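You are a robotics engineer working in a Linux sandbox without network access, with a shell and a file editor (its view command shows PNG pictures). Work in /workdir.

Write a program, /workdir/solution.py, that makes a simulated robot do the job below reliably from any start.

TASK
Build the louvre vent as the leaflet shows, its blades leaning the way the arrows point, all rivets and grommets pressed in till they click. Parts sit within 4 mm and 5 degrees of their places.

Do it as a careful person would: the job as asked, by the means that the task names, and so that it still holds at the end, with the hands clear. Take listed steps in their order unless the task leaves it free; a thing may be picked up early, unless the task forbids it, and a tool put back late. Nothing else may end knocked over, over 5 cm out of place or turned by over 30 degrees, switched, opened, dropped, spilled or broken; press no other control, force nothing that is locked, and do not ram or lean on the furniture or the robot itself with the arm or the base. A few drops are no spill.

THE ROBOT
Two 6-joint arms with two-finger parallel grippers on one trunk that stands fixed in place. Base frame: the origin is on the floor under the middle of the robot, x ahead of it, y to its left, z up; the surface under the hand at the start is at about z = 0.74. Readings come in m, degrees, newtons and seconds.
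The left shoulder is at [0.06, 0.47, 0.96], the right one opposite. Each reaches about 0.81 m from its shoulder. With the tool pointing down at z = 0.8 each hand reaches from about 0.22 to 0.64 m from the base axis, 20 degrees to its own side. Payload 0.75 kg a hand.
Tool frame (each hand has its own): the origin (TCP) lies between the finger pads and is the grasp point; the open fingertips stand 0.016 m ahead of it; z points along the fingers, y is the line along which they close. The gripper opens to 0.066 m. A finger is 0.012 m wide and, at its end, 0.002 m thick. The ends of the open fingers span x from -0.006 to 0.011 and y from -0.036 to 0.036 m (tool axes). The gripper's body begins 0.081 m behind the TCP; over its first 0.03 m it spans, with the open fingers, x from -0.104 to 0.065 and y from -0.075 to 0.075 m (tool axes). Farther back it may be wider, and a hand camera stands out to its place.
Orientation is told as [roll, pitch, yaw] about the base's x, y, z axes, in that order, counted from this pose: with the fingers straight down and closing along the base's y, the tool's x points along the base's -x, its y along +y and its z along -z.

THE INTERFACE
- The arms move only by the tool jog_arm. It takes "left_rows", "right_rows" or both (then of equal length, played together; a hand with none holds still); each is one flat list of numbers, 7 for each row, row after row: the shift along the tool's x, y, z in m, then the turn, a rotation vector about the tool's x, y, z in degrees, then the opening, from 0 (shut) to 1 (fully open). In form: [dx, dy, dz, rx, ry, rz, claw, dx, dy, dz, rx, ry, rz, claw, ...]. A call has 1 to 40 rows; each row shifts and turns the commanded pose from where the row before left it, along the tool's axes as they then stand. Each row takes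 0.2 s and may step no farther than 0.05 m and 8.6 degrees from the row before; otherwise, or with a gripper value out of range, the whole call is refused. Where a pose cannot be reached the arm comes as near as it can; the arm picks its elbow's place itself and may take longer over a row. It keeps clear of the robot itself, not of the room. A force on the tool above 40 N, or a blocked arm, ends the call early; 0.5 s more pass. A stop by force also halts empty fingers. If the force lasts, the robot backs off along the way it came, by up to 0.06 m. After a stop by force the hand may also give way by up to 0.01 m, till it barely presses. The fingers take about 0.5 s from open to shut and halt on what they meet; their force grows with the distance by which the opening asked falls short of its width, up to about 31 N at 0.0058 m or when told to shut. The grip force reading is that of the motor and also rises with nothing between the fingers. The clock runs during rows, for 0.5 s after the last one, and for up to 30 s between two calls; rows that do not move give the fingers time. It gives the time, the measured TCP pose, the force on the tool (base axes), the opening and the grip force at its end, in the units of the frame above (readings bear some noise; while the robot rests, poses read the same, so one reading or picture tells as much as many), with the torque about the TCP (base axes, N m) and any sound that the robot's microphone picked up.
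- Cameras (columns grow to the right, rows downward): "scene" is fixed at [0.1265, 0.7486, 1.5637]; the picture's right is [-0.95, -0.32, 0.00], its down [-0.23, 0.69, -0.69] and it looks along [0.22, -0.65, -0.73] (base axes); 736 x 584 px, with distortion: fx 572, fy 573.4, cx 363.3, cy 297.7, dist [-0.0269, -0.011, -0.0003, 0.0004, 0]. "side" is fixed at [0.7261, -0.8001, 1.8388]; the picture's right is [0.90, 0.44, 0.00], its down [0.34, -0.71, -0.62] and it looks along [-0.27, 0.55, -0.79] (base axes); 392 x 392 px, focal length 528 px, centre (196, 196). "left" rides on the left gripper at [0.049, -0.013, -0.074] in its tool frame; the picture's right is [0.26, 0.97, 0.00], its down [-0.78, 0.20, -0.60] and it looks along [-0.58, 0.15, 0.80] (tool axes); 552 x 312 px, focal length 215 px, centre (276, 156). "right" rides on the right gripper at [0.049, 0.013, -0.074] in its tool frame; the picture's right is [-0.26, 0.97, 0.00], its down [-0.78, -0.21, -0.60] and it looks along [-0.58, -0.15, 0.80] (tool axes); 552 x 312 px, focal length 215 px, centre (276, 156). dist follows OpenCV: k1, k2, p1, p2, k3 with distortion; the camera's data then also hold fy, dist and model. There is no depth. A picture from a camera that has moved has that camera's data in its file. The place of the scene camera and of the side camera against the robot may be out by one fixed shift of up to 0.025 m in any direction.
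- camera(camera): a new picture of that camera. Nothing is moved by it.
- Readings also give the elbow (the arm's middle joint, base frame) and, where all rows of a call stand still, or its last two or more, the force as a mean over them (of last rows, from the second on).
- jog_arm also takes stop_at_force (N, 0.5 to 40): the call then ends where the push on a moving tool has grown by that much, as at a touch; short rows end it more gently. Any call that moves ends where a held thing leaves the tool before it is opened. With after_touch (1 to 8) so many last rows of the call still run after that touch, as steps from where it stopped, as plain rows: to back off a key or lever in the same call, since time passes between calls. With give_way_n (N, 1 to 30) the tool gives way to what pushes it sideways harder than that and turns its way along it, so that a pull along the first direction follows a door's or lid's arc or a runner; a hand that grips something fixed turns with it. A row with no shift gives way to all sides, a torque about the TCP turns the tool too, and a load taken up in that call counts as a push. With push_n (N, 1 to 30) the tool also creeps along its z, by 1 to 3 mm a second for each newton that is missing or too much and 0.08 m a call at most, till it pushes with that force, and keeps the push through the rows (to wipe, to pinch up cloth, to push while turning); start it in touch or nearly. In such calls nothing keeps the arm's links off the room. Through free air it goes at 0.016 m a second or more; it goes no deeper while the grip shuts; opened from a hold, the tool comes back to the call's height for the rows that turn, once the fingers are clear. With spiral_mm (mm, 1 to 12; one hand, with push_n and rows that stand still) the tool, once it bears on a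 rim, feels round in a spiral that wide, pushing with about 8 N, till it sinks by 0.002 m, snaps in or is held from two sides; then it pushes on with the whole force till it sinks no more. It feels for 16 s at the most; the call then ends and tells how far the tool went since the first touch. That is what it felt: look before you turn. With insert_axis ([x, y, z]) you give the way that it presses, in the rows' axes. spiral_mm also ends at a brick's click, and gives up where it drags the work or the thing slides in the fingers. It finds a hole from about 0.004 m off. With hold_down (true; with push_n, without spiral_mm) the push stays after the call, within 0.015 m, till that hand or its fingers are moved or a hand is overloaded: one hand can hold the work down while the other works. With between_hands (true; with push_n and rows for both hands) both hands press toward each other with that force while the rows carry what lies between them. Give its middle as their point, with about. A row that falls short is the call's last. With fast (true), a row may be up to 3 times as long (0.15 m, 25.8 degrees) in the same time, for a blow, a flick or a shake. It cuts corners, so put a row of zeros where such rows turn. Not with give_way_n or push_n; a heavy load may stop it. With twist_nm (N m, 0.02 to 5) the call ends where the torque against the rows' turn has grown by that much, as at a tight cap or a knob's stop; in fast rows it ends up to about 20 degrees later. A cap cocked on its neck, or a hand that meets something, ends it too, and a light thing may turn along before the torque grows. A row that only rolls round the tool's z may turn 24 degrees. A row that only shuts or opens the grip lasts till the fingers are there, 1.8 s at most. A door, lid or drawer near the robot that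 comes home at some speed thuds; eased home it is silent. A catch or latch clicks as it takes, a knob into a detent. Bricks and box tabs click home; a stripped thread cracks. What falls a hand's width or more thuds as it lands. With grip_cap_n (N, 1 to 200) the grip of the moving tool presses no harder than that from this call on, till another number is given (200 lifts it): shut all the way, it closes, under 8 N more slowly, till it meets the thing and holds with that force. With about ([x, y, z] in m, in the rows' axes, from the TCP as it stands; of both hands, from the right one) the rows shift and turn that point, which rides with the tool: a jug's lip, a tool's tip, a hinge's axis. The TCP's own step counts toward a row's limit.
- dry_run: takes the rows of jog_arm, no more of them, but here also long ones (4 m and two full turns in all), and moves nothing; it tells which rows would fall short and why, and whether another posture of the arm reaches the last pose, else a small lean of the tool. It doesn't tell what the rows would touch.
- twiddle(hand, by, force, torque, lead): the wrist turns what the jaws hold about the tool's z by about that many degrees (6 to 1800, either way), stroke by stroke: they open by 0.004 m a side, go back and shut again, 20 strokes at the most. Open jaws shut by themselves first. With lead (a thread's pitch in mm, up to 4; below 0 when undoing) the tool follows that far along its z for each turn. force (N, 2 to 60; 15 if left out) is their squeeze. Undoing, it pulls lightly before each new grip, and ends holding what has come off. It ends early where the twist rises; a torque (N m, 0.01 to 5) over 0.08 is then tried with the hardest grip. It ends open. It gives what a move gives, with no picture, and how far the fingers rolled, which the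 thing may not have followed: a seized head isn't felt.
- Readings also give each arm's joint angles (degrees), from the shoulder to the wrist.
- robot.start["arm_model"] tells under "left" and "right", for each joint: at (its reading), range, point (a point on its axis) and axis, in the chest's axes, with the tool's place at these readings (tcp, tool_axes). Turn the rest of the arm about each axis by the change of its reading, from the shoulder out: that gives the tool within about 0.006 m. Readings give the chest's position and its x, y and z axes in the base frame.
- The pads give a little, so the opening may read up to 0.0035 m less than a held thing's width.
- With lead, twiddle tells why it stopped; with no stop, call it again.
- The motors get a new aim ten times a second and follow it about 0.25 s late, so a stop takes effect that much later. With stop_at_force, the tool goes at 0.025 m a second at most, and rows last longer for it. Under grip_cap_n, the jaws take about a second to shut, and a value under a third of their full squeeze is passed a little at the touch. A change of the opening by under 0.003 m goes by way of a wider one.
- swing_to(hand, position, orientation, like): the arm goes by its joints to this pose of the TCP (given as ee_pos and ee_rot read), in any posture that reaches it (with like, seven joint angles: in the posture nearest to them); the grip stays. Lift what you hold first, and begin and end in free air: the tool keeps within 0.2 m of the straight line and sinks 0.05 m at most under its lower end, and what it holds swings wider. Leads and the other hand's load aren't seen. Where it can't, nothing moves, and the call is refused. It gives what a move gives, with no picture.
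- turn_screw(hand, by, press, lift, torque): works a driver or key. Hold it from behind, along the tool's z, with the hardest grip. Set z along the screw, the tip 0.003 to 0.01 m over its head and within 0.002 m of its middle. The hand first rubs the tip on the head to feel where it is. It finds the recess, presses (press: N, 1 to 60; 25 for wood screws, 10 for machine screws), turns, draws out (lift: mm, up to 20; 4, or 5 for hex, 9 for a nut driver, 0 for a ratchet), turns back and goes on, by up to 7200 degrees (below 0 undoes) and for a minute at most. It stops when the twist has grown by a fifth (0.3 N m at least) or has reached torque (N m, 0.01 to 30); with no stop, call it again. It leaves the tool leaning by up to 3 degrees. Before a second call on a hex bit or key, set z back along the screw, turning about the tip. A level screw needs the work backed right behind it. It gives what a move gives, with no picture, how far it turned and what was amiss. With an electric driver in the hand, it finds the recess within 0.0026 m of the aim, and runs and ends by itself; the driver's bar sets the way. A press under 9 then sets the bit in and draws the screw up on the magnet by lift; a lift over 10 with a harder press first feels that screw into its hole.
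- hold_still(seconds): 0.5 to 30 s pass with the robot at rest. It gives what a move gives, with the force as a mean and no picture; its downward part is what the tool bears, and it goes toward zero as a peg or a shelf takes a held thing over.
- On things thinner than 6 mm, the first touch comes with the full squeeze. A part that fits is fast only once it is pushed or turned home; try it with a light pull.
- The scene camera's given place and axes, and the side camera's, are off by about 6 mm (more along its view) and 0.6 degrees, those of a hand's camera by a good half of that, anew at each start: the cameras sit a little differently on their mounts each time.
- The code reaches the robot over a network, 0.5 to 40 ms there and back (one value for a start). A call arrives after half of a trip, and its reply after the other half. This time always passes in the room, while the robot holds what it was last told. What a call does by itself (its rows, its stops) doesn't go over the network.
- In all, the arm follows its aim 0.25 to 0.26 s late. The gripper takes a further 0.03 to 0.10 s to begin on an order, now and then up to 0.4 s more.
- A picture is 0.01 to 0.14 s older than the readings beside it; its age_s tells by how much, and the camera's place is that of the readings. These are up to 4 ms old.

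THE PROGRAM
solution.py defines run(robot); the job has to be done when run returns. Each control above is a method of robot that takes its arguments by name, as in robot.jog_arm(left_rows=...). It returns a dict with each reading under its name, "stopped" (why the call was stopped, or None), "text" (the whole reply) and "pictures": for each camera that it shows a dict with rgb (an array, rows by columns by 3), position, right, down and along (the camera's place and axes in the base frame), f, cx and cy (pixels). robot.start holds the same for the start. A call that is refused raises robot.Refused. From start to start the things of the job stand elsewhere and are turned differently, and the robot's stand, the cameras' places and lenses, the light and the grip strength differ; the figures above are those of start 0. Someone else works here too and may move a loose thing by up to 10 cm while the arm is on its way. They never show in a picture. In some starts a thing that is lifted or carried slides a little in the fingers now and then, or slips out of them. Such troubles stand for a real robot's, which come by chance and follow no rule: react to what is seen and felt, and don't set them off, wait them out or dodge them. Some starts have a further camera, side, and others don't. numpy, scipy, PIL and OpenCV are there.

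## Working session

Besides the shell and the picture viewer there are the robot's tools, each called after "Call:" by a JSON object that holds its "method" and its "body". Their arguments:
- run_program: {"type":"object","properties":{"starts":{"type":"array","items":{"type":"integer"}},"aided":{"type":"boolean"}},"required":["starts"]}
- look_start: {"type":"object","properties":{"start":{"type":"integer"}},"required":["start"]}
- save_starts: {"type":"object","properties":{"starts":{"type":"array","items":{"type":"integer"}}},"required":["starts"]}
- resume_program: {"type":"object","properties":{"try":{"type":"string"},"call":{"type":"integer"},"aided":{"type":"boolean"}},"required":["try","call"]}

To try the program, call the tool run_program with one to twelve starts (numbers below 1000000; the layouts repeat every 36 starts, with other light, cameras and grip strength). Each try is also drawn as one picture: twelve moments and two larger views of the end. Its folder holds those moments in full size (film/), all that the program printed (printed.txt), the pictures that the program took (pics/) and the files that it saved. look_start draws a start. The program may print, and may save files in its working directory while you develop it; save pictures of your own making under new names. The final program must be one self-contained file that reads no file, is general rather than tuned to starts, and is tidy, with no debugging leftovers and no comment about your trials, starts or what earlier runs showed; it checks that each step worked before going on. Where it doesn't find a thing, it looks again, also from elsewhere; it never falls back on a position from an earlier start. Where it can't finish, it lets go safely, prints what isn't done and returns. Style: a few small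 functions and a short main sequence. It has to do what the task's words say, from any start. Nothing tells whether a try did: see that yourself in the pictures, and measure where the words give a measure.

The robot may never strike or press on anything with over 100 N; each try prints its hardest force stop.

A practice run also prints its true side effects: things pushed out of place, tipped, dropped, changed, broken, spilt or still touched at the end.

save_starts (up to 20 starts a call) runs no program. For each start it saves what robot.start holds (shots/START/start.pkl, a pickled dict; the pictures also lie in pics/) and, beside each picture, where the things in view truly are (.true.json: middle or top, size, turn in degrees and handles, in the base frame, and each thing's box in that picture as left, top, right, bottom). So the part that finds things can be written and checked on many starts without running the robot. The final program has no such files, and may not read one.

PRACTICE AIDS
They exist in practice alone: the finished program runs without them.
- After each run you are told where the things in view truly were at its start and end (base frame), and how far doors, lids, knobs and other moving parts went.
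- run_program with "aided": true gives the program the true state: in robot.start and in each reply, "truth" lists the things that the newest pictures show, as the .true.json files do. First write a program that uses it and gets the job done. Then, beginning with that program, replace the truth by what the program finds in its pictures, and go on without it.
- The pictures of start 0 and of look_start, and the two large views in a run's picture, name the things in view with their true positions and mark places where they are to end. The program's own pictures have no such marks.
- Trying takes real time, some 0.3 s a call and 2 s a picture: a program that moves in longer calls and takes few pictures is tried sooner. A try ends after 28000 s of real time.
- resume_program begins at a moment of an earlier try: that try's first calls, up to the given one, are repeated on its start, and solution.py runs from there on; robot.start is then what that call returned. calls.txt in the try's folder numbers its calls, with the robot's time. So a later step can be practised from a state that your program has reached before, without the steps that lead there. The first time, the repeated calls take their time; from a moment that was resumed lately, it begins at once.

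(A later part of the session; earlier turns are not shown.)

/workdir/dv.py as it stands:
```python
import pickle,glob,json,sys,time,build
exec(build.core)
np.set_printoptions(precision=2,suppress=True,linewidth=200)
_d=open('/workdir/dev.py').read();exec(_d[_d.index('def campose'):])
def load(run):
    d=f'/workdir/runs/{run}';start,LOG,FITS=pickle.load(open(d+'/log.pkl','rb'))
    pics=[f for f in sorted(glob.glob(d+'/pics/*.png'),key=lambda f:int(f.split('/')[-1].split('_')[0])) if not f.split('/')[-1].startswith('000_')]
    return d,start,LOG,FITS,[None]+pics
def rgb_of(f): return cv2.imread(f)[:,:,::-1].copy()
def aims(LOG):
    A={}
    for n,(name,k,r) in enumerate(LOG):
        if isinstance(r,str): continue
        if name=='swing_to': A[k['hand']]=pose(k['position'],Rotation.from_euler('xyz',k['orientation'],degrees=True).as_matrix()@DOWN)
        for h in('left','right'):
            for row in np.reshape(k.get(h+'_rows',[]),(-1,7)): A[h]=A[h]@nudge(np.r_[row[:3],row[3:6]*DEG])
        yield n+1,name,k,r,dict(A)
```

Call:
{"method": "run_program", "body": {"starts": [37,41,45,48,51,52,53,59,60,68,69,106]}}

```text
start 37: the program ran to its end; ended at 2101 s after 1349 calls; force stops 0; side effects: none; picture: runs/016_start37/film.png
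truly, at the start (base frame, m): insect screen middle [0.617, -0.215, 0.761], turned -90.0 degrees; slotted blade comb middle [0.42, 0.07, 0.775], turned 0.0 degrees; slotted blade comb middle [0.365, 0.07, 0.775], turned 0.0 degrees; louvre blade middle [0.355, -0.215, 0.775], turned -90.0 degrees; louvre blade middle [0.386, -0.215, 0.775], turned -90.0 degrees; louvre blade middle [0.417, -0.215, 0.775], turned -90.0 degrees; louvre blade middle [0.448, -0.215, 0.775], turned -90.0 degrees; louvre blade middle [0.479, -0.215, 0.775], turned -90.0 degrees; louvre blade middle [0.51, -0.215, 0.775], turned -90.0 degrees; face frame middle [0.583, 0.32, 0.77], turned 91.0 degrees; push rivet middle [0.526, 0.46, 0.763], turned -63.0 degrees; rubber grommet middle [0.37, 0.425, 0.768], turned -90.0 degrees; push rivet middle [0.371, 0.209, 0.763], turned -79.0 degrees; rubber grommet middle [0.37, 0.37, 0.768], turned -90.0 degrees; push rivet middle [0.321, 0.248, 0.751], turned -130.0 degrees; rubber grommet middle [0.37, 0.315, 0.768], turned -90.0 degrees
truly, at the end (base frame, m): insect screen middle [0.537, 0.082, 0.771], turned -88.0 degrees; slotted blade comb middle [0.537, -0.004, 0.789], turned -88.0 degrees; slotted blade comb middle [0.532, 0.168, 0.789], turned -88.0 degrees; louvre blade middle [0.543, 0.081, 0.804], turned -88.0 degrees; louvre blade middle [0.567, 0.081, 0.804], turned -88.0 degrees; louvre blade middle [0.591, 0.082, 0.804], turned -88.0 degrees; louvre blade middle [0.471, 0.079, 0.804], turned -88.0 degrees; louvre blade middle [0.495, 0.08, 0.804], turned -88.0 degrees; louvre blade middle [0.519, 0.08, 0.804], turned -88.0 degrees; face frame middle [0.536, 0.082, 0.823], turned -88.0 degrees; push rivet middle [0.631, 0.023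, 0.816], turned -49.0 degrees; rubber grommet middle [0.477, 0.202, 0.764], turned 106.0 degrees; push rivet middle [0.628, 0.147, 0.816], turned -107.0 degrees; rubber grommet middle [0.587, 0.205, 0.764], turned -57.0 degrees; push rivet middle [0.443, 0.017, 0.816], turned -143.0 degrees; rubber grommet middle [0.484, -0.041, 0.764], turned -40.0 degrees
l
    if s.t > CAP: raise SystemError('time cap')
                  ^^^^^^^^^^^^^^^^^^^^^^^^^^^^^
SystemError: time cap

calls 1350 pics 483 sim 2100.5 cpu 441

start 41: the program ran to its end; ended at 1701 s after 625 calls; force stops 0; side effects: none; picture: runs/016_start41/film.png
truly, at the start (base frame, m): insect screen middle [0.617, -0.315, 0.761], turned -90.0 degrees; slotted blade comb middle [0.42, -0.03, 0.775], turned 0.0 degrees; slotted blade comb middle [0.365, -0.03, 0.775], turned 0.0 degrees; louvre blade middle [0.355, -0.315, 0.775], turned -90.0 degrees; louvre blade middle [0.386, -0.315, 0.775], turned -90.0 degrees; louvre blade middle [0.417, -0.315, 0.775], turned -90.0 degrees; louvre blade middle [0.448, -0.315, 0.775], turned -90.0 degrees; louvre blade middle [0.479, -0.315, 0.775], turned -90.0 degrees; louvre blade middle [0.51, -0.315, 0.775], turned -90.0 degrees; face frame middle [0.585, 0.255, 0.77], turned -90.0 degrees; push rivet middle [0.324, 0.344, 0.751], turned 156.0 degrees; rubber grommet middle [0.37, 0.325, 0.768], turned -90.0 degrees; push rivet middle [0.414, 0.11, 0.763], turned -121.0 degrees; rubber grommet middle [0.37, 0.27, 0.768], turned -90.0 degrees; push rivet middle [0.337, 0.161, 0.763], turned 140.0 degrees; rubber grommet middle [0.37, 0.215, 0.768], turned -90.0 degrees
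truly, at the end (base frame, m): insect screen middle [0.61, -0.312, 0.761], turned -90.0 degrees; slotted blade comb middle [0.412, -0.026, 0.775], turned 0.0 degrees; slotted blade comb middle [0.358, -0.026, 0.775], turned 0.0 degrees; louvre blade middle [0.346, -0.31, 0.775], turned -90.0 degrees; louvre blade middle [0.377, -0.31, 0.775], turned -90.0 degrees; louvre blade middle [0.408, -0.31, 0.775], turned -90.0 degrees; louvre blade middle [0.439, -0.31, 0.775], turned -90.0 degrees; louvre blade middle [0.47, -0.311, 0.775], turned -90.0 degrees; louvre blade middle [0.501, -0.311, 0.775], turned -90.0 degrees; face frame middle [0.579, 0.258, 0.77], turned -90.0 degrees; push rivet middle [0.417, 0.273, 0.765], turned -168.0 degrees; rubber grommet middle [0.35, 0.329, 0.775], turned -93.0 degrees; push rivet middle [0.417, 0.218, 0.765], turned -108.0 degrees; rubber grommet middle [0.362, 0.274, 0.768], turned -90.0 degrees; push rivet middle [0.417, 0.164, 0.765], turned 148.0 degrees; rubber grommet middle [0.35, 0.219, 0.774], turned -102.0 degrees
the grommet does not go in; that was attempt 1
the grommet is not where it was; that was attempt 2
the left arm was stopped; that was attempt 3
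the left arm was stopped; that was attempt 4
the left arm was stopped; that was attempt 5
Not done, because the left arm was stopped: fit grommets, fit screen, fit combs, fit blades, fit frame, fit rivets
calls 625 pics 162 sim 1701.0 cpu 479

start 45: the program ran to its end; ended at 1678 s after 963 calls; force stops 0; side effects: none; picture: runs/016_start45/film.png
truly, at the start (base frame, m): insect screen middle [0.567, -0.315, 0.761], turned -90.0 degrees; slotted blade comb middle [0.37, -0.03, 0.775], turned 0.0 degrees; slotted blade comb middle [0.315, -0.03, 0.775], turned 0.0 degrees; louvre blade middle [0.305, -0.315, 0.775], turned -90.0 degrees; louvre blade middle [0.336, -0.315, 0.775], turned -90.0 degrees; louvre blade middle [0.367, -0.315, 0.775], turned -90.0 degrees; louvre blade middle [0.398, -0.315, 0.775], turned -90.0 degrees; louvre blade middle [0.429, -0.315, 0.775], turned -90.0 degrees; louvre blade middle [0.46, -0.315, 0.775], turned -90.0 degrees; face frame middle [0.508, 0.348, 0.77], turned -86.0 degrees; push rivet middle [0.325, 0.414, 0.751], turned -168.0 degrees; rubber grommet middle [0.32, 0.325, 0.768], turned -90.0 degrees; push rivet middle [0.27, 0.408, 0.751], turned 5.0 degrees; rubber grommet middle [0.32, 0.27, 0.768], turned -90.0 degrees; push rivet middle [0.304, 0.084, 0.763], turned 84.0 degrees; rubber grommet middle [0.32, 0.215, 0.768], turned -90.0 degrees
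truly, at the end (base frame, m): insect screen middle [0.531, -0.03, 0.771], turned -91.0 degrees; slotted blade comb middle [0.529, -0.116, 0.789], turned -91.0 degrees; slotted blade comb middle [0.533, 0.056, 0.789], turned -91.0 degrees; louvre blade middle [0.54, -0.03, 0.804], turned -91.0 degrees; louvre blade middle [0.564, -0.031, 0.804], turned -91.0 degrees; louvre blade middle [0.588, -0.032, 0.804], turned -91.0 degrees; louvre blade middle [0.468, -0.029, 0.804], turned -91.0 degrees; louvre blade middle [0.492, -0.028, 0.804], turned -91.0 degrees; louvre blade middle [0.516, -0.031, 0.804], turned -91.0 degrees; face frame middle [0.531, -0.029, 0.823], turned -91.0 degrees; push rivet middle [0.627, 0.03, 0.816], turned 40.0 degrees; rubber grommet middle [0.479, 0.093, 0.764], turned -61.0 degrees; push rivet middle [0.624, -0.094, 0.816], turned -130.0 degrees; rubber grommet middle [0.589, 0.091, 0.764], turned -45.0 degrees; push rivet middle [0.437, -0.091, 0.816], turned 41.0 degrees; rubber grommet middle [0.474, -0.151, 0.764], turned -75.0 degrees
calls 963 pics 310 sim 1678.5 cpu 361

start 48: the program ran to its end; ended at 2100 s after 1231 calls; force stops 0; side effects: vent face is still touched; picture: runs/016_start48/film.png
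truly, at the start (base frame, m): insect screen middle [0.617, -0.265, 0.761], turned -90.0 degrees; slotted blade comb middle [0.42, 0.02, 0.775], turned 0.0 degrees; slotted blade comb middle [0.365, 0.02, 0.775], turned 0.0 degrees; louvre blade middle [0.355, -0.265, 0.775], turned -90.0 degrees; louvre blade middle [0.386, -0.265, 0.775], turned -90.0 degrees; louvre blade middle [0.417, -0.265, 0.775], turned -90.0 degrees; louvre blade middle [0.448, -0.265, 0.775], turned -90.0 degrees; louvre blade middle [0.479, -0.265, 0.775], turned -90.0 degrees; louvre blade middle [0.51, -0.265, 0.775], turned -90.0 degrees; face frame middle [0.574, 0.275, 0.77], turned 88.0 degrees; push rivet middle [0.387, 0.41, 0.763], turned -178.0 degrees; rubber grommet middle [0.37, 0.375, 0.768], turned -90.0 degrees; push rivet middle [0.388, 0.142, 0.763], turned -141.0 degrees; rubber grommet middle [0.37, 0.32, 0.768], turned -90.0 degrees; push rivet middle [0.335, 0.309, 0.763], turned 167.0 degrees; rubber grommet middle [0.37, 0.265, 0.768], turned -90.0 degrees
truly, at the end (base frame, m): insect screen middle [0.461, 0.026, 0.771], turned -90.0 degrees; slotted blade comb middle [0.461, -0.061, 0.789], turned -90.0 degrees; slotted blade comb middle [0.462, 0.111, 0.789], turned -90.0 degrees; louvre blade middle [0.47, 0.023, 0.804], turned -90.0 degrees; louvre blade middle [0.494, 0.024, 0.804], turned -90.0 degrees; louvre blade middle [0.518, 0.023, 0.804], turned -90.0 degrees; louvre blade middle [0.398, 0.024, 0.804], turned -90.0 degrees; louvre blade middle [0.422, 0.024, 0.804], turned -90.0 degrees; louvre blade middle [0.446, 0.024, 0.804], turned -90.0 degrees; face frame middle [0.473, 0.302, 0.788], turned -90.0 degrees; push rivet middle [0.313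, 0.215, 0.765], turned -165.0 degrees; push rivet middle [0.314, 0.38, 0.765], turned -116.0 degrees; rubber grommet middle [0.517, 0.146, 0.764], turned -59.0 degrees; push rivet middle [0.313, 0.27, 0.765], turned 121.0 degrees; rubber grommet middle [0.406, -0.097, 0.764], turned -30.0 degrees; push rivet middle [0.313, 0.325, 0.765], turned 15.0 degrees
the frame could not be brought to its place; that was attempt 1
the frame could not be brought to its place; that was attempt 2
the frame could not be brought to its place; that was attempt 3
the frame could not be brought to its place; that was attempt 4
l
    if s.t > CAP: raise SystemError('time cap')
                  ^^^^^^^^^^^^^^^^^^^^^^^^^^^^^
SystemError: time cap

calls 1232 pics 388 sim 2100.2 cpu 407

start 51: the program ran to its end; ended at 1518 s after 864 calls; force stops 0; side effects: none; picture: runs/016_start51/film.png
truly, at the start (base frame, m): insect screen middle [0.567, -0.315, 0.761], turned -90.0 degrees; slotted blade comb middle [0.37, -0.03, 0.775], turned 0.0 degrees; slotted blade comb middle [0.315, -0.03, 0.775], turned 0.0 degrees; louvre blade middle [0.305, -0.315, 0.775], turned -90.0 degrees; louvre blade middle [0.336, -0.315, 0.775], turned -90.0 degrees; louvre blade middle [0.367, -0.315, 0.775], turned -90.0 degrees; louvre blade middle [0.398, -0.315, 0.775], turned -90.0 degrees; louvre blade middle [0.429, -0.315, 0.775], turned -90.0 degrees; louvre blade middle [0.46, -0.315, 0.775], turned -90.0 degrees; face frame middle [0.535, 0.255, 0.77], turned -90.0 degrees; push rivet middle [0.363, 0.115, 0.763], turned -44.0 degrees; rubber grommet middle [0.32, 0.325, 0.768], turned -90.0 degrees; push rivet middle [0.425, 0.398, 0.751], turned 91.0 degrees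; rubber grommet middle [0.32, 0.27, 0.768], turned -90.0 degrees; push rivet middle [0.325, 0.117, 0.763], turned -31.0 degrees; rubber grommet middle [0.32, 0.215, 0.768], turned -90.0 degrees
truly, at the end (base frame, m): insect screen middle [0.531, -0.031, 0.771], turned -88.0 degrees; slotted blade comb middle [0.532, -0.118, 0.789], turned -88.0 degrees; slotted blade comb middle [0.527, 0.054, 0.789], turned -88.0 degrees; louvre blade middle [0.538, -0.03, 0.804], turned -88.0 degrees; louvre blade middle [0.562, -0.03, 0.804], turned -88.0 degrees; louvre blade middle [0.586, -0.03, 0.804], turned -88.0 degrees; louvre blade middle [0.466, -0.034, 0.804], turned -88.0 degrees; louvre blade middle [0.49, -0.032, 0.804], turned -88.0 degrees; louvre blade middle [0.514, -0.031, 0.804], turned -88.0 degrees; face frame middle [0.53, -0.031, 0.823], turned -88.0 degrees; push rivet middle [0.435, 0.028, 0.816], turned -117.0 degrees; rubber grommet middle [0.472, 0.089, 0.764], turned -60.0 degrees; push rivet middle [0.438, -0.096, 0.816], turned 3.0 degrees; rubber grommet middle [0.582, 0.092, 0.764], turned -58.0 degrees; push rivet middle [0.626, -0.091, 0.816], turned -60.0 degrees; rubber grommet middle [0.479, -0.155, 0.764], turned -60.0 degrees
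calls 864 pics 299 sim 1518.5 cpu 302

start 52: the program ran to its end; ended at 1609 s after 913 calls; force stops 0; side effects: none; picture: runs/016_start52/film.png
truly, at the start (base frame, m): insect screen middle [0.617, -0.315, 0.761], turned -90.0 degrees; slotted blade comb middle [0.42, -0.03, 0.775], turned 0.0 degrees; slotted blade comb middle [0.365, -0.03, 0.775], turned 0.0 degrees; louvre blade middle [0.355, -0.315, 0.775], turned -90.0 degrees; louvre blade middle [0.386, -0.315, 0.775], turned -90.0 degrees; louvre blade middle [0.417, -0.315, 0.775], turned -90.0 degrees; louvre blade middle [0.448, -0.315, 0.775], turned -90.0 degrees; louvre blade middle [0.479, -0.315, 0.775], turned -90.0 degrees; louvre blade middle [0.51, -0.315, 0.775], turned -90.0 degrees; face frame middle [0.585, 0.255, 0.77], turned -90.0 degrees; push rivet middle [0.366, 0.125, 0.763], turned 44.0 degrees; rubber grommet middle [0.37, 0.325, 0.768], turned -90.0 degrees; push rivet middle [0.496, 0.381, 0.751], turned 63.0 degrees; rubber grommet middle [0.37, 0.27, 0.768], turned -90.0 degrees; push rivet middle [0.447, 0.101, 0.763], turned -99.0 degrees; rubber grommet middle [0.37, 0.215, 0.768], turned -90.0 degrees
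truly, at the end (base frame, m): insect screen middle [0.575, -0.023, 0.771], turned -90.0 degrees; slotted blade comb middle [0.573, -0.109, 0.789], turned -90.0 degrees; slotted blade comb middle [0.574, 0.062, 0.789], turned -90.0 degrees; louvre blade middle [0.582, -0.024, 0.804], turned -90.0 degrees; louvre blade middle [0.606, -0.025, 0.804], turned -90.0 degrees; louvre blade middle [0.63, -0.024, 0.804], turned -90.0 degrees; louvre blade middle [0.51, -0.024, 0.804], turned -90.0 degrees; louvre blade middle [0.534, -0.024, 0.804], turned -90.0 degrees; louvre blade middle [0.558, -0.024, 0.804], turned -90.0 degrees; face frame middle [0.573, -0.024, 0.823], turned -90.0 degrees; push rivet middle [0.668, 0.039, 0.816], turned 135.0 degrees; rubber grommet middle [0.52, 0.099, 0.764], turned -59.0 degrees; push rivet middle [0.668, -0.085, 0.816], turned -12.0 degrees; rubber grommet middle [0.63, 0.099, 0.764], turned -59.0 degrees; push rivet middle [0.48, 0.039, 0.816], turned -169.0 degrees; rubber grommet middle [0.519, -0.145, 0.764], turned -61.0 degrees
calls 913 pics 298 sim 1608.7 cpu 301

start 53: the program ran to its end; ended at 2103 s after 1074 calls; force stops 0; side effects: none; picture: runs/016_start53/film.png
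truly, at the start (base frame, m): insect screen middle [0.617, -0.265, 0.761], turned -90.0 degrees; slotted blade comb middle [0.42, 0.02, 0.775], turned 0.0 degrees; slotted blade comb middle [0.365, 0.02, 0.775], turned 0.0 degrees; louvre blade middle [0.355, -0.265, 0.775], turned -90.0 degrees; louvre blade middle [0.386, -0.265, 0.775], turned -90.0 degrees; louvre blade middle [0.417, -0.265, 0.775], turned -90.0 degrees; louvre blade middle [0.448, -0.265, 0.775], turned -90.0 degrees; louvre blade middle [0.479, -0.265, 0.775], turned -90.0 degrees; louvre blade middle [0.51, -0.265, 0.775], turned -90.0 degrees; face frame middle [0.585, 0.305, 0.77], turned -90.0 degrees; push rivet middle [0.475, 0.432, 0.751], turned 129.0 degrees; rubber grommet middle [0.37, 0.375, 0.768], turned -90.0 degrees; push rivet middle [0.419, 0.416, 0.763], turned 155.0 degrees; rubber grommet middle [0.37, 0.32, 0.768], turned -90.0 degrees; push rivet middle [0.325, 0.26, 0.751], turned -89.0 degrees; rubber grommet middle [0.37, 0.265, 0.768], turned -90.0 degrees
truly, at the end (base frame, m): insect screen middle [0.462, 0.021, 0.771], turned -90.0 degrees; slotted blade comb middle [0.462, -0.064, 0.789], turned -90.0 degrees; slotted blade comb middle [0.462, 0.107, 0.789], turned -90.0 degrees; louvre blade middle [0.47, 0.02, 0.804], turned -90.0 degrees; louvre blade middle [0.494, 0.02, 0.804], turned -90.0 degrees; louvre blade middle [0.518, 0.02, 0.804], turned -90.0 degrees; louvre blade middle [0.398, 0.02, 0.804], turned -90.0 degrees; louvre blade middle [0.422, 0.02, 0.804], turned -90.0 degrees; louvre blade middle [0.446, 0.02, 0.804], turned -90.0 degrees; face frame middle [0.461, 0.022, 0.823], turned -90.0 degrees; push rivet middle [0.314, 0.322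, 0.765], turned 115.0 degrees; rubber grommet middle [0.407, 0.144, 0.764], turned -52.0 degrees; push rivet middle [0.314, 0.267, 0.765], turned 141.0 degrees; rubber grommet middle [0.517, 0.143, 0.764], turned -53.0 degrees; push rivet middle [0.556, -0.05, 0.825], turned 1.0 degrees; rubber grommet middle [0.407, -0.1, 0.764], turned -46.0 degrees
the right arm was stopped; that was attempt 1
the rivet does not click; that was attempt 1
the rivet was not found; that was attempt 2
l
    if s.t > CAP: raise SystemError('time cap')
                  ^^^^^^^^^^^^^^^^^^^^^^^^^^^^^
SystemError: time cap

calls 1075 pics 379 sim 2103.2 cpu 411

start 59: the program ran to its end; ended at 1693 s after 1011 calls; force stops 0; side effects: none; picture: runs/016_start59/film.png
truly, at the start (base frame, m): insect screen middle [0.617, -0.365, 0.761], turned -90.0 degrees; slotted blade comb middle [0.42, -0.08, 0.775], turned 0.0 degrees; slotted blade comb middle [0.365, -0.08, 0.775], turned 0.0 degrees; louvre blade middle [0.355, -0.365, 0.775], turned -90.0 degrees; louvre blade middle [0.386, -0.365, 0.775], turned -90.0 degrees; louvre blade middle [0.417, -0.365, 0.775], turned -90.0 degrees; louvre blade middle [0.448, -0.365, 0.775], turned -90.0 degrees; louvre blade middle [0.479, -0.365, 0.775], turned -90.0 degrees; louvre blade middle [0.51, -0.365, 0.775], turned -90.0 degrees; face frame middle [0.585, 0.205, 0.77], turned -90.0 degrees; push rivet middle [0.387, 0.038, 0.763], turned -103.0 degrees; rubber grommet middle [0.37, 0.275, 0.768], turned -90.0 degrees; push rivet middle [0.46, 0.356, 0.751], turned 85.0 degrees; rubber grommet middle [0.37, 0.22, 0.768], turned -90.0 degrees; push rivet middle [0.354, 0.326, 0.751], turned -103.0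 degrees; rubber grommet middle [0.37, 0.165, 0.768], turned -90.0 degrees
truly, at the end (base frame, m): insect screen middle [0.575, -0.078, 0.771], turned -89.0 degrees; slotted blade comb middle [0.573, -0.165, 0.789], turned -90.0 degrees; slotted blade comb middle [0.572, 0.007, 0.789], turned -90.0 degrees; louvre blade middle [0.581, -0.078, 0.804], turned -90.0 degrees; louvre blade middle [0.605, -0.08, 0.804], turned -90.0 degrees; louvre blade middle [0.629, -0.078, 0.804], turned -90.0 degrees; louvre blade middle [0.509, -0.08, 0.804], turned -90.0 degrees; louvre blade middle [0.533, -0.08, 0.804], turned -90.0 degrees; louvre blade middle [0.557, -0.08, 0.804], turned -90.0 degrees; face frame middle [0.573, -0.08, 0.823], turned -90.0 degrees; push rivet middle [0.667, -0.017, 0.816], turned -166.0 degrees; rubber grommet middle [0.518, 0.042, 0.764], turned -74.0 degrees; push rivet middle [0.479, -0.018, 0.816], turned 13.0 degrees; rubber grommet middle [0.628, 0.043, 0.764], turned -51.0 degrees; push rivet middle [0.48, -0.142, 0.816], turned -170.0 degrees; push rivet middle [0.668, -0.141, 0.816], turned -17.0 degrees
calls 1011 pics 320 sim 1693.2 cpu 319

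start 60: the program ran to its end; ended at 1642 s after 914 calls; force stops 0; side effects: none; picture: runs/016_start60/film.png
truly, at the start (base frame, m): insect screen middle [0.567, -0.215, 0.761], turned -90.0 degrees; slotted blade comb middle [0.37, 0.07, 0.775], turned 0.0 degrees; slotted blade comb middle [0.315, 0.07, 0.775], turned 0.0 degrees; louvre blade middle [0.305, -0.215, 0.775], turned -90.0 degrees; louvre blade middle [0.336, -0.215, 0.775], turned -90.0 degrees; louvre blade middle [0.367, -0.215, 0.775], turned -90.0 degrees; louvre blade middle [0.398, -0.215, 0.775], turned -90.0 degrees; louvre blade middle [0.429, -0.215, 0.775], turned -90.0 degrees; louvre blade middle [0.46, -0.215, 0.775], turned -90.0 degrees; face frame middle [0.535, 0.355, 0.77], turned -90.0 degrees; push rivet middle [0.459, 0.486, 0.751], turned 63.0 degrees; rubber grommet middle [0.32, 0.425, 0.768], turned -90.0 degrees; push rivet middle [0.346, 0.46, 0.763], turned -19.0 degrees; rubber grommet middle [0.32, 0.37, 0.768], turned -90.0 degrees; push rivet middle [0.281, 0.23, 0.763], turned 26.0 degrees; rubber grommet middle [0.32, 0.315, 0.768], turned -90.0 degrees
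truly, at the end (base frame, m): insect screen middle [0.524, 0.069, 0.771], turned -90.0 degrees; slotted blade comb middle [0.523, -0.017, 0.789], turned -90.0 degrees; slotted blade comb middle [0.524, 0.155, 0.789], turned -90.0 degrees; louvre blade middle [0.532, 0.068, 0.804], turned -90.0 degrees; louvre blade middle [0.556, 0.068, 0.804], turned -90.0 degrees; louvre blade middle [0.58, 0.069, 0.804], turned -90.0 degrees; louvre blade middle [0.46, 0.069, 0.804], turned -90.0 degrees; louvre blade middle [0.484, 0.069, 0.804], turned -90.0 degrees; louvre blade middle [0.508, 0.069, 0.804], turned -90.0 degrees; face frame middle [0.523, 0.068, 0.823], turned -90.0 degrees; push rivet middle [0.618, 0.006, 0.816], turned 82.0 degrees; rubber grommet middle [0.47, 0.191, 0.764], turned -17.0 degrees; push rivet middle [0.43, 0.132, 0.816], turned 14.0 degrees; rubber grommet middle [0.58, 0.191, 0.764], turned -46.0 degrees; push rivet middle [0.618, 0.13, 0.816], turned 114.0 degrees; rubber grommet middle [0.468, -0.053, 0.764], turned -28.0 degrees
calls 914 pics 314 sim 1641.6 cpu 327

start 68: the program ran to its end; ended at 1544 s after 900 calls; force stops 0; side effects: none; picture: runs/016_start68/film.png
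truly, at the start (base frame, m): insect screen middle [0.617, -0.365, 0.761], turned -90.0 degrees; slotted blade comb middle [0.42, -0.08, 0.775], turned 0.0 degrees; slotted blade comb middle [0.365, -0.08, 0.775], turned 0.0 degrees; louvre blade middle [0.355, -0.365, 0.775], turned -90.0 degrees; louvre blade middle [0.386, -0.365, 0.775], turned -90.0 degrees; louvre blade middle [0.417, -0.365, 0.775], turned -90.0 degrees; louvre blade middle [0.448, -0.365, 0.775], turned -90.0 degrees; louvre blade middle [0.479, -0.365, 0.775], turned -90.0 degrees; louvre blade middle [0.51, -0.365, 0.775], turned -90.0 degrees; face frame middle [0.585, 0.205, 0.77], turned -90.0 degrees; push rivet middle [0.63, 0.084, 0.763], turned 38.0 degrees; rubber grommet middle [0.37, 0.275, 0.768], turned -90.0 degrees; push rivet middle [0.454, 0.361, 0.751], turned 160.0 degrees; rubber grommet middle [0.37, 0.22, 0.768], turned -90.0 degrees; push rivet middle [0.533, 0.327, 0.751], turned 100.0 degrees; rubber grommet middle [0.37, 0.165, 0.768], turned -90.0 degrees
truly, at the end (base frame, m): insect screen middle [0.581, -0.087, 0.771], turned -89.0 degrees; slotted blade comb middle [0.582, -0.173, 0.789], turned -89.0 degrees; slotted blade comb middle [0.579, 0.0, 0.789], turned -89.0 degrees; louvre blade middle [0.589, -0.087, 0.804], turned -89.0 degrees; louvre blade middle [0.613, -0.086, 0.804], turned -89.0 degrees; louvre blade middle [0.637, -0.087, 0.804], turned -89.0 degrees; louvre blade middle [0.517, -0.088, 0.804], turned -89.0 degrees; louvre blade middle [0.541, -0.088, 0.804], turned -89.0 degrees; louvre blade middle [0.565, -0.088, 0.804], turned -89.0 degrees; face frame middle [0.581, -0.086, 0.823], turned -89.0 degrees; rubber grommet middle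 [0.525, 0.035, 0.764], turned -61.0 degrees; push rivet middle [0.487, -0.026, 0.816], turned 83.0 degrees; rubber grommet middle [0.635, 0.036, 0.764], turned -44.0 degrees; push rivet middle [0.676, -0.147, 0.816], turned 38.0 degrees; rubber grommet middle [0.528, -0.209, 0.764], turned -90.0 degrees; push rivet middle [0.675, -0.023, 0.816], turned -12.0 degrees
calls 900 pics 303 sim 1544.2 cpu 303

start 69: the program ran to its end; ended at 1759 s after 1060 calls; force stops 0; side effects: none; picture: runs/016_start69/film.png
truly, at the start (base frame, m): insect screen middle [0.617, -0.265, 0.761], turned -90.0 degrees; slotted blade comb middle [0.42, 0.02, 0.775], turned 0.0 degrees; slotted blade comb middle [0.365, 0.02, 0.775], turned 0.0 degrees; louvre blade middle [0.355, -0.265, 0.775], turned -90.0 degrees; louvre blade middle [0.386, -0.265, 0.775], turned -90.0 degrees; louvre blade middle [0.417, -0.265, 0.775], turned -90.0 degrees; louvre blade middle [0.448, -0.265, 0.775], turned -90.0 degrees; louvre blade middle [0.479, -0.265, 0.775], turned -90.0 degrees; louvre blade middle [0.51, -0.265, 0.775], turned -90.0 degrees; face frame middle [0.598, 0.3, 0.77], turned -177.0 degrees; push rivet middle [0.357, 0.457, 0.751], turned 33.0 degrees; rubber grommet middle [0.37, 0.375, 0.768], turned -90.0 degrees; push rivet middle [0.387, 0.166, 0.763], turned 159.0 degrees; rubber grommet middle [0.37, 0.32, 0.768], turned -90.0 degrees; push rivet middle [0.418, 0.413, 0.763], turned -160.0 degrees; rubber grommet middle [0.37, 0.265, 0.768], turned -90.0 degrees
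truly, at the end (base frame, m): insect screen middle [0.575, 0.025, 0.771], turned -88.0 degrees; slotted blade comb middle [0.578, -0.062, 0.789], turned -88.0 degrees; slotted blade comb middle [0.572, 0.11, 0.789], turned -88.0 degrees; louvre blade middle [0.584, 0.023, 0.804], turned -88.0 degrees; louvre blade middle [0.608, 0.024, 0.804], turned -88.0 degrees; louvre blade middle [0.632, 0.025, 0.804], turned -88.0 degrees; louvre blade middle [0.512, 0.021, 0.804], turned -88.0 degrees; louvre blade middle [0.536, 0.022, 0.804], turned -88.0 degrees; louvre blade middle [0.56, 0.023, 0.804], turned -88.0 degrees; face frame middle [0.575, 0.025, 0.823], turned -88.0 degrees; push rivet middle [0.485, -0.041, 0.816], turned 110.0 degrees; rubber grommet middle [0.517, 0.144, 0.764], turned -59.0 degrees; push rivet middle [0.48, 0.083, 0.816], turned -123.0 degrees; rubber grommet middle [0.627, 0.148, 0.764], turned -57.0 degrees; push rivet middle [0.668, 0.09, 0.816], turned -172.0 degrees; rubber grommet middle [0.526, -0.1, 0.764], turned -45.0 degrees
calls 1060 pics 329 sim 1758.8 cpu 330

start 106: the program ran to its end; ended at 1605 s after 828 calls; force stops 0; side effects: none; picture: runs/016_start106/film.png
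truly, at the start (base frame, m): insect screen middle [0.567, -0.415, 0.761], turned -90.0 degrees; slotted blade comb middle [0.37, -0.13, 0.775], turned 0.0 degrees; slotted blade comb middle [0.315, -0.13, 0.775], turned 0.0 degrees; louvre blade middle [0.305, -0.415, 0.775], turned -90.0 degrees; louvre blade middle [0.336, -0.415, 0.775], turned -90.0 degrees; louvre blade middle [0.367, -0.415, 0.775], turned -90.0 degrees; louvre blade middle [0.398, -0.415, 0.775], turned -90.0 degrees; louvre blade middle [0.429, -0.415, 0.775], turned -90.0 degrees; louvre blade middle [0.46, -0.415, 0.775], turned -90.0 degrees; face frame middle [0.536, 0.167, 0.77], turned -93.0 degrees; push rivet middle [0.302, 0.343, 0.747], turned 180.0 degrees; rubber grommet middle [0.32, 0.225, 0.768], turned -90.0 degrees; push rivet middle [0.417, 0.305, 0.751], turned -63.0 degrees; rubber grommet middle [0.32, 0.17, 0.768], turned -90.0 degrees; push rivet middle [0.319, 0.004, 0.763], turned 54.0 degrees; rubber grommet middle [0.32, 0.115, 0.768], turned -90.0 degrees
truly, at the end (base frame, m): insect screen middle [0.529, -0.128, 0.771], turned -90.0 degrees; slotted blade comb middle [0.527, -0.214, 0.789], turned -90.0 degrees; slotted blade comb middle [0.527, -0.043, 0.789], turned -90.0 degrees; louvre blade middle [0.536, -0.128, 0.804], turned 90.0 degrees; louvre blade middle [0.56, -0.128, 0.804], turned -90.0 degrees; louvre blade middle [0.584, -0.128, 0.804], turned -90.0 degrees; louvre blade middle [0.464, -0.129, 0.804], turned -90.0 degrees; louvre blade middle [0.488, -0.128, 0.804], turned -90.0 degrees; louvre blade middle [0.512, -0.128, 0.804], turned -90.0 degrees; face frame middle [0.527, -0.129, 0.823], turned -90.0 degrees; push rivet middle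 [0.376, 0.226, 0.765], turned -152.0 degrees; rubber grommet middle [0.472, -0.008, 0.764], turned -75.0 degrees; push rivet middle [0.378, 0.06, 0.765], turned -91.0 degrees; rubber grommet middle [0.582, -0.007, 0.764], turned -21.0 degrees; push rivet middle [0.377, 0.17, 0.765], turned 63.0 degrees; push rivet middle [0.697, -0.135, 0.748], turned 67.0 degrees
the frame has slid between the fingers; that was attempt 1
the rivet could not be brought to its place; that was attempt 1
the rivet could not be brought to its place; that was attempt 2
the rivet could not be brought to its place; that was attempt 3
the rivet could not be brought to its place; that was attempt 4
the rivet could not be brought to its place; that was attempt 5
Not done, because the rivet could not be brought to its place: fit rivets
calls 828 pics 293 sim 1604.8 cpu 379
```

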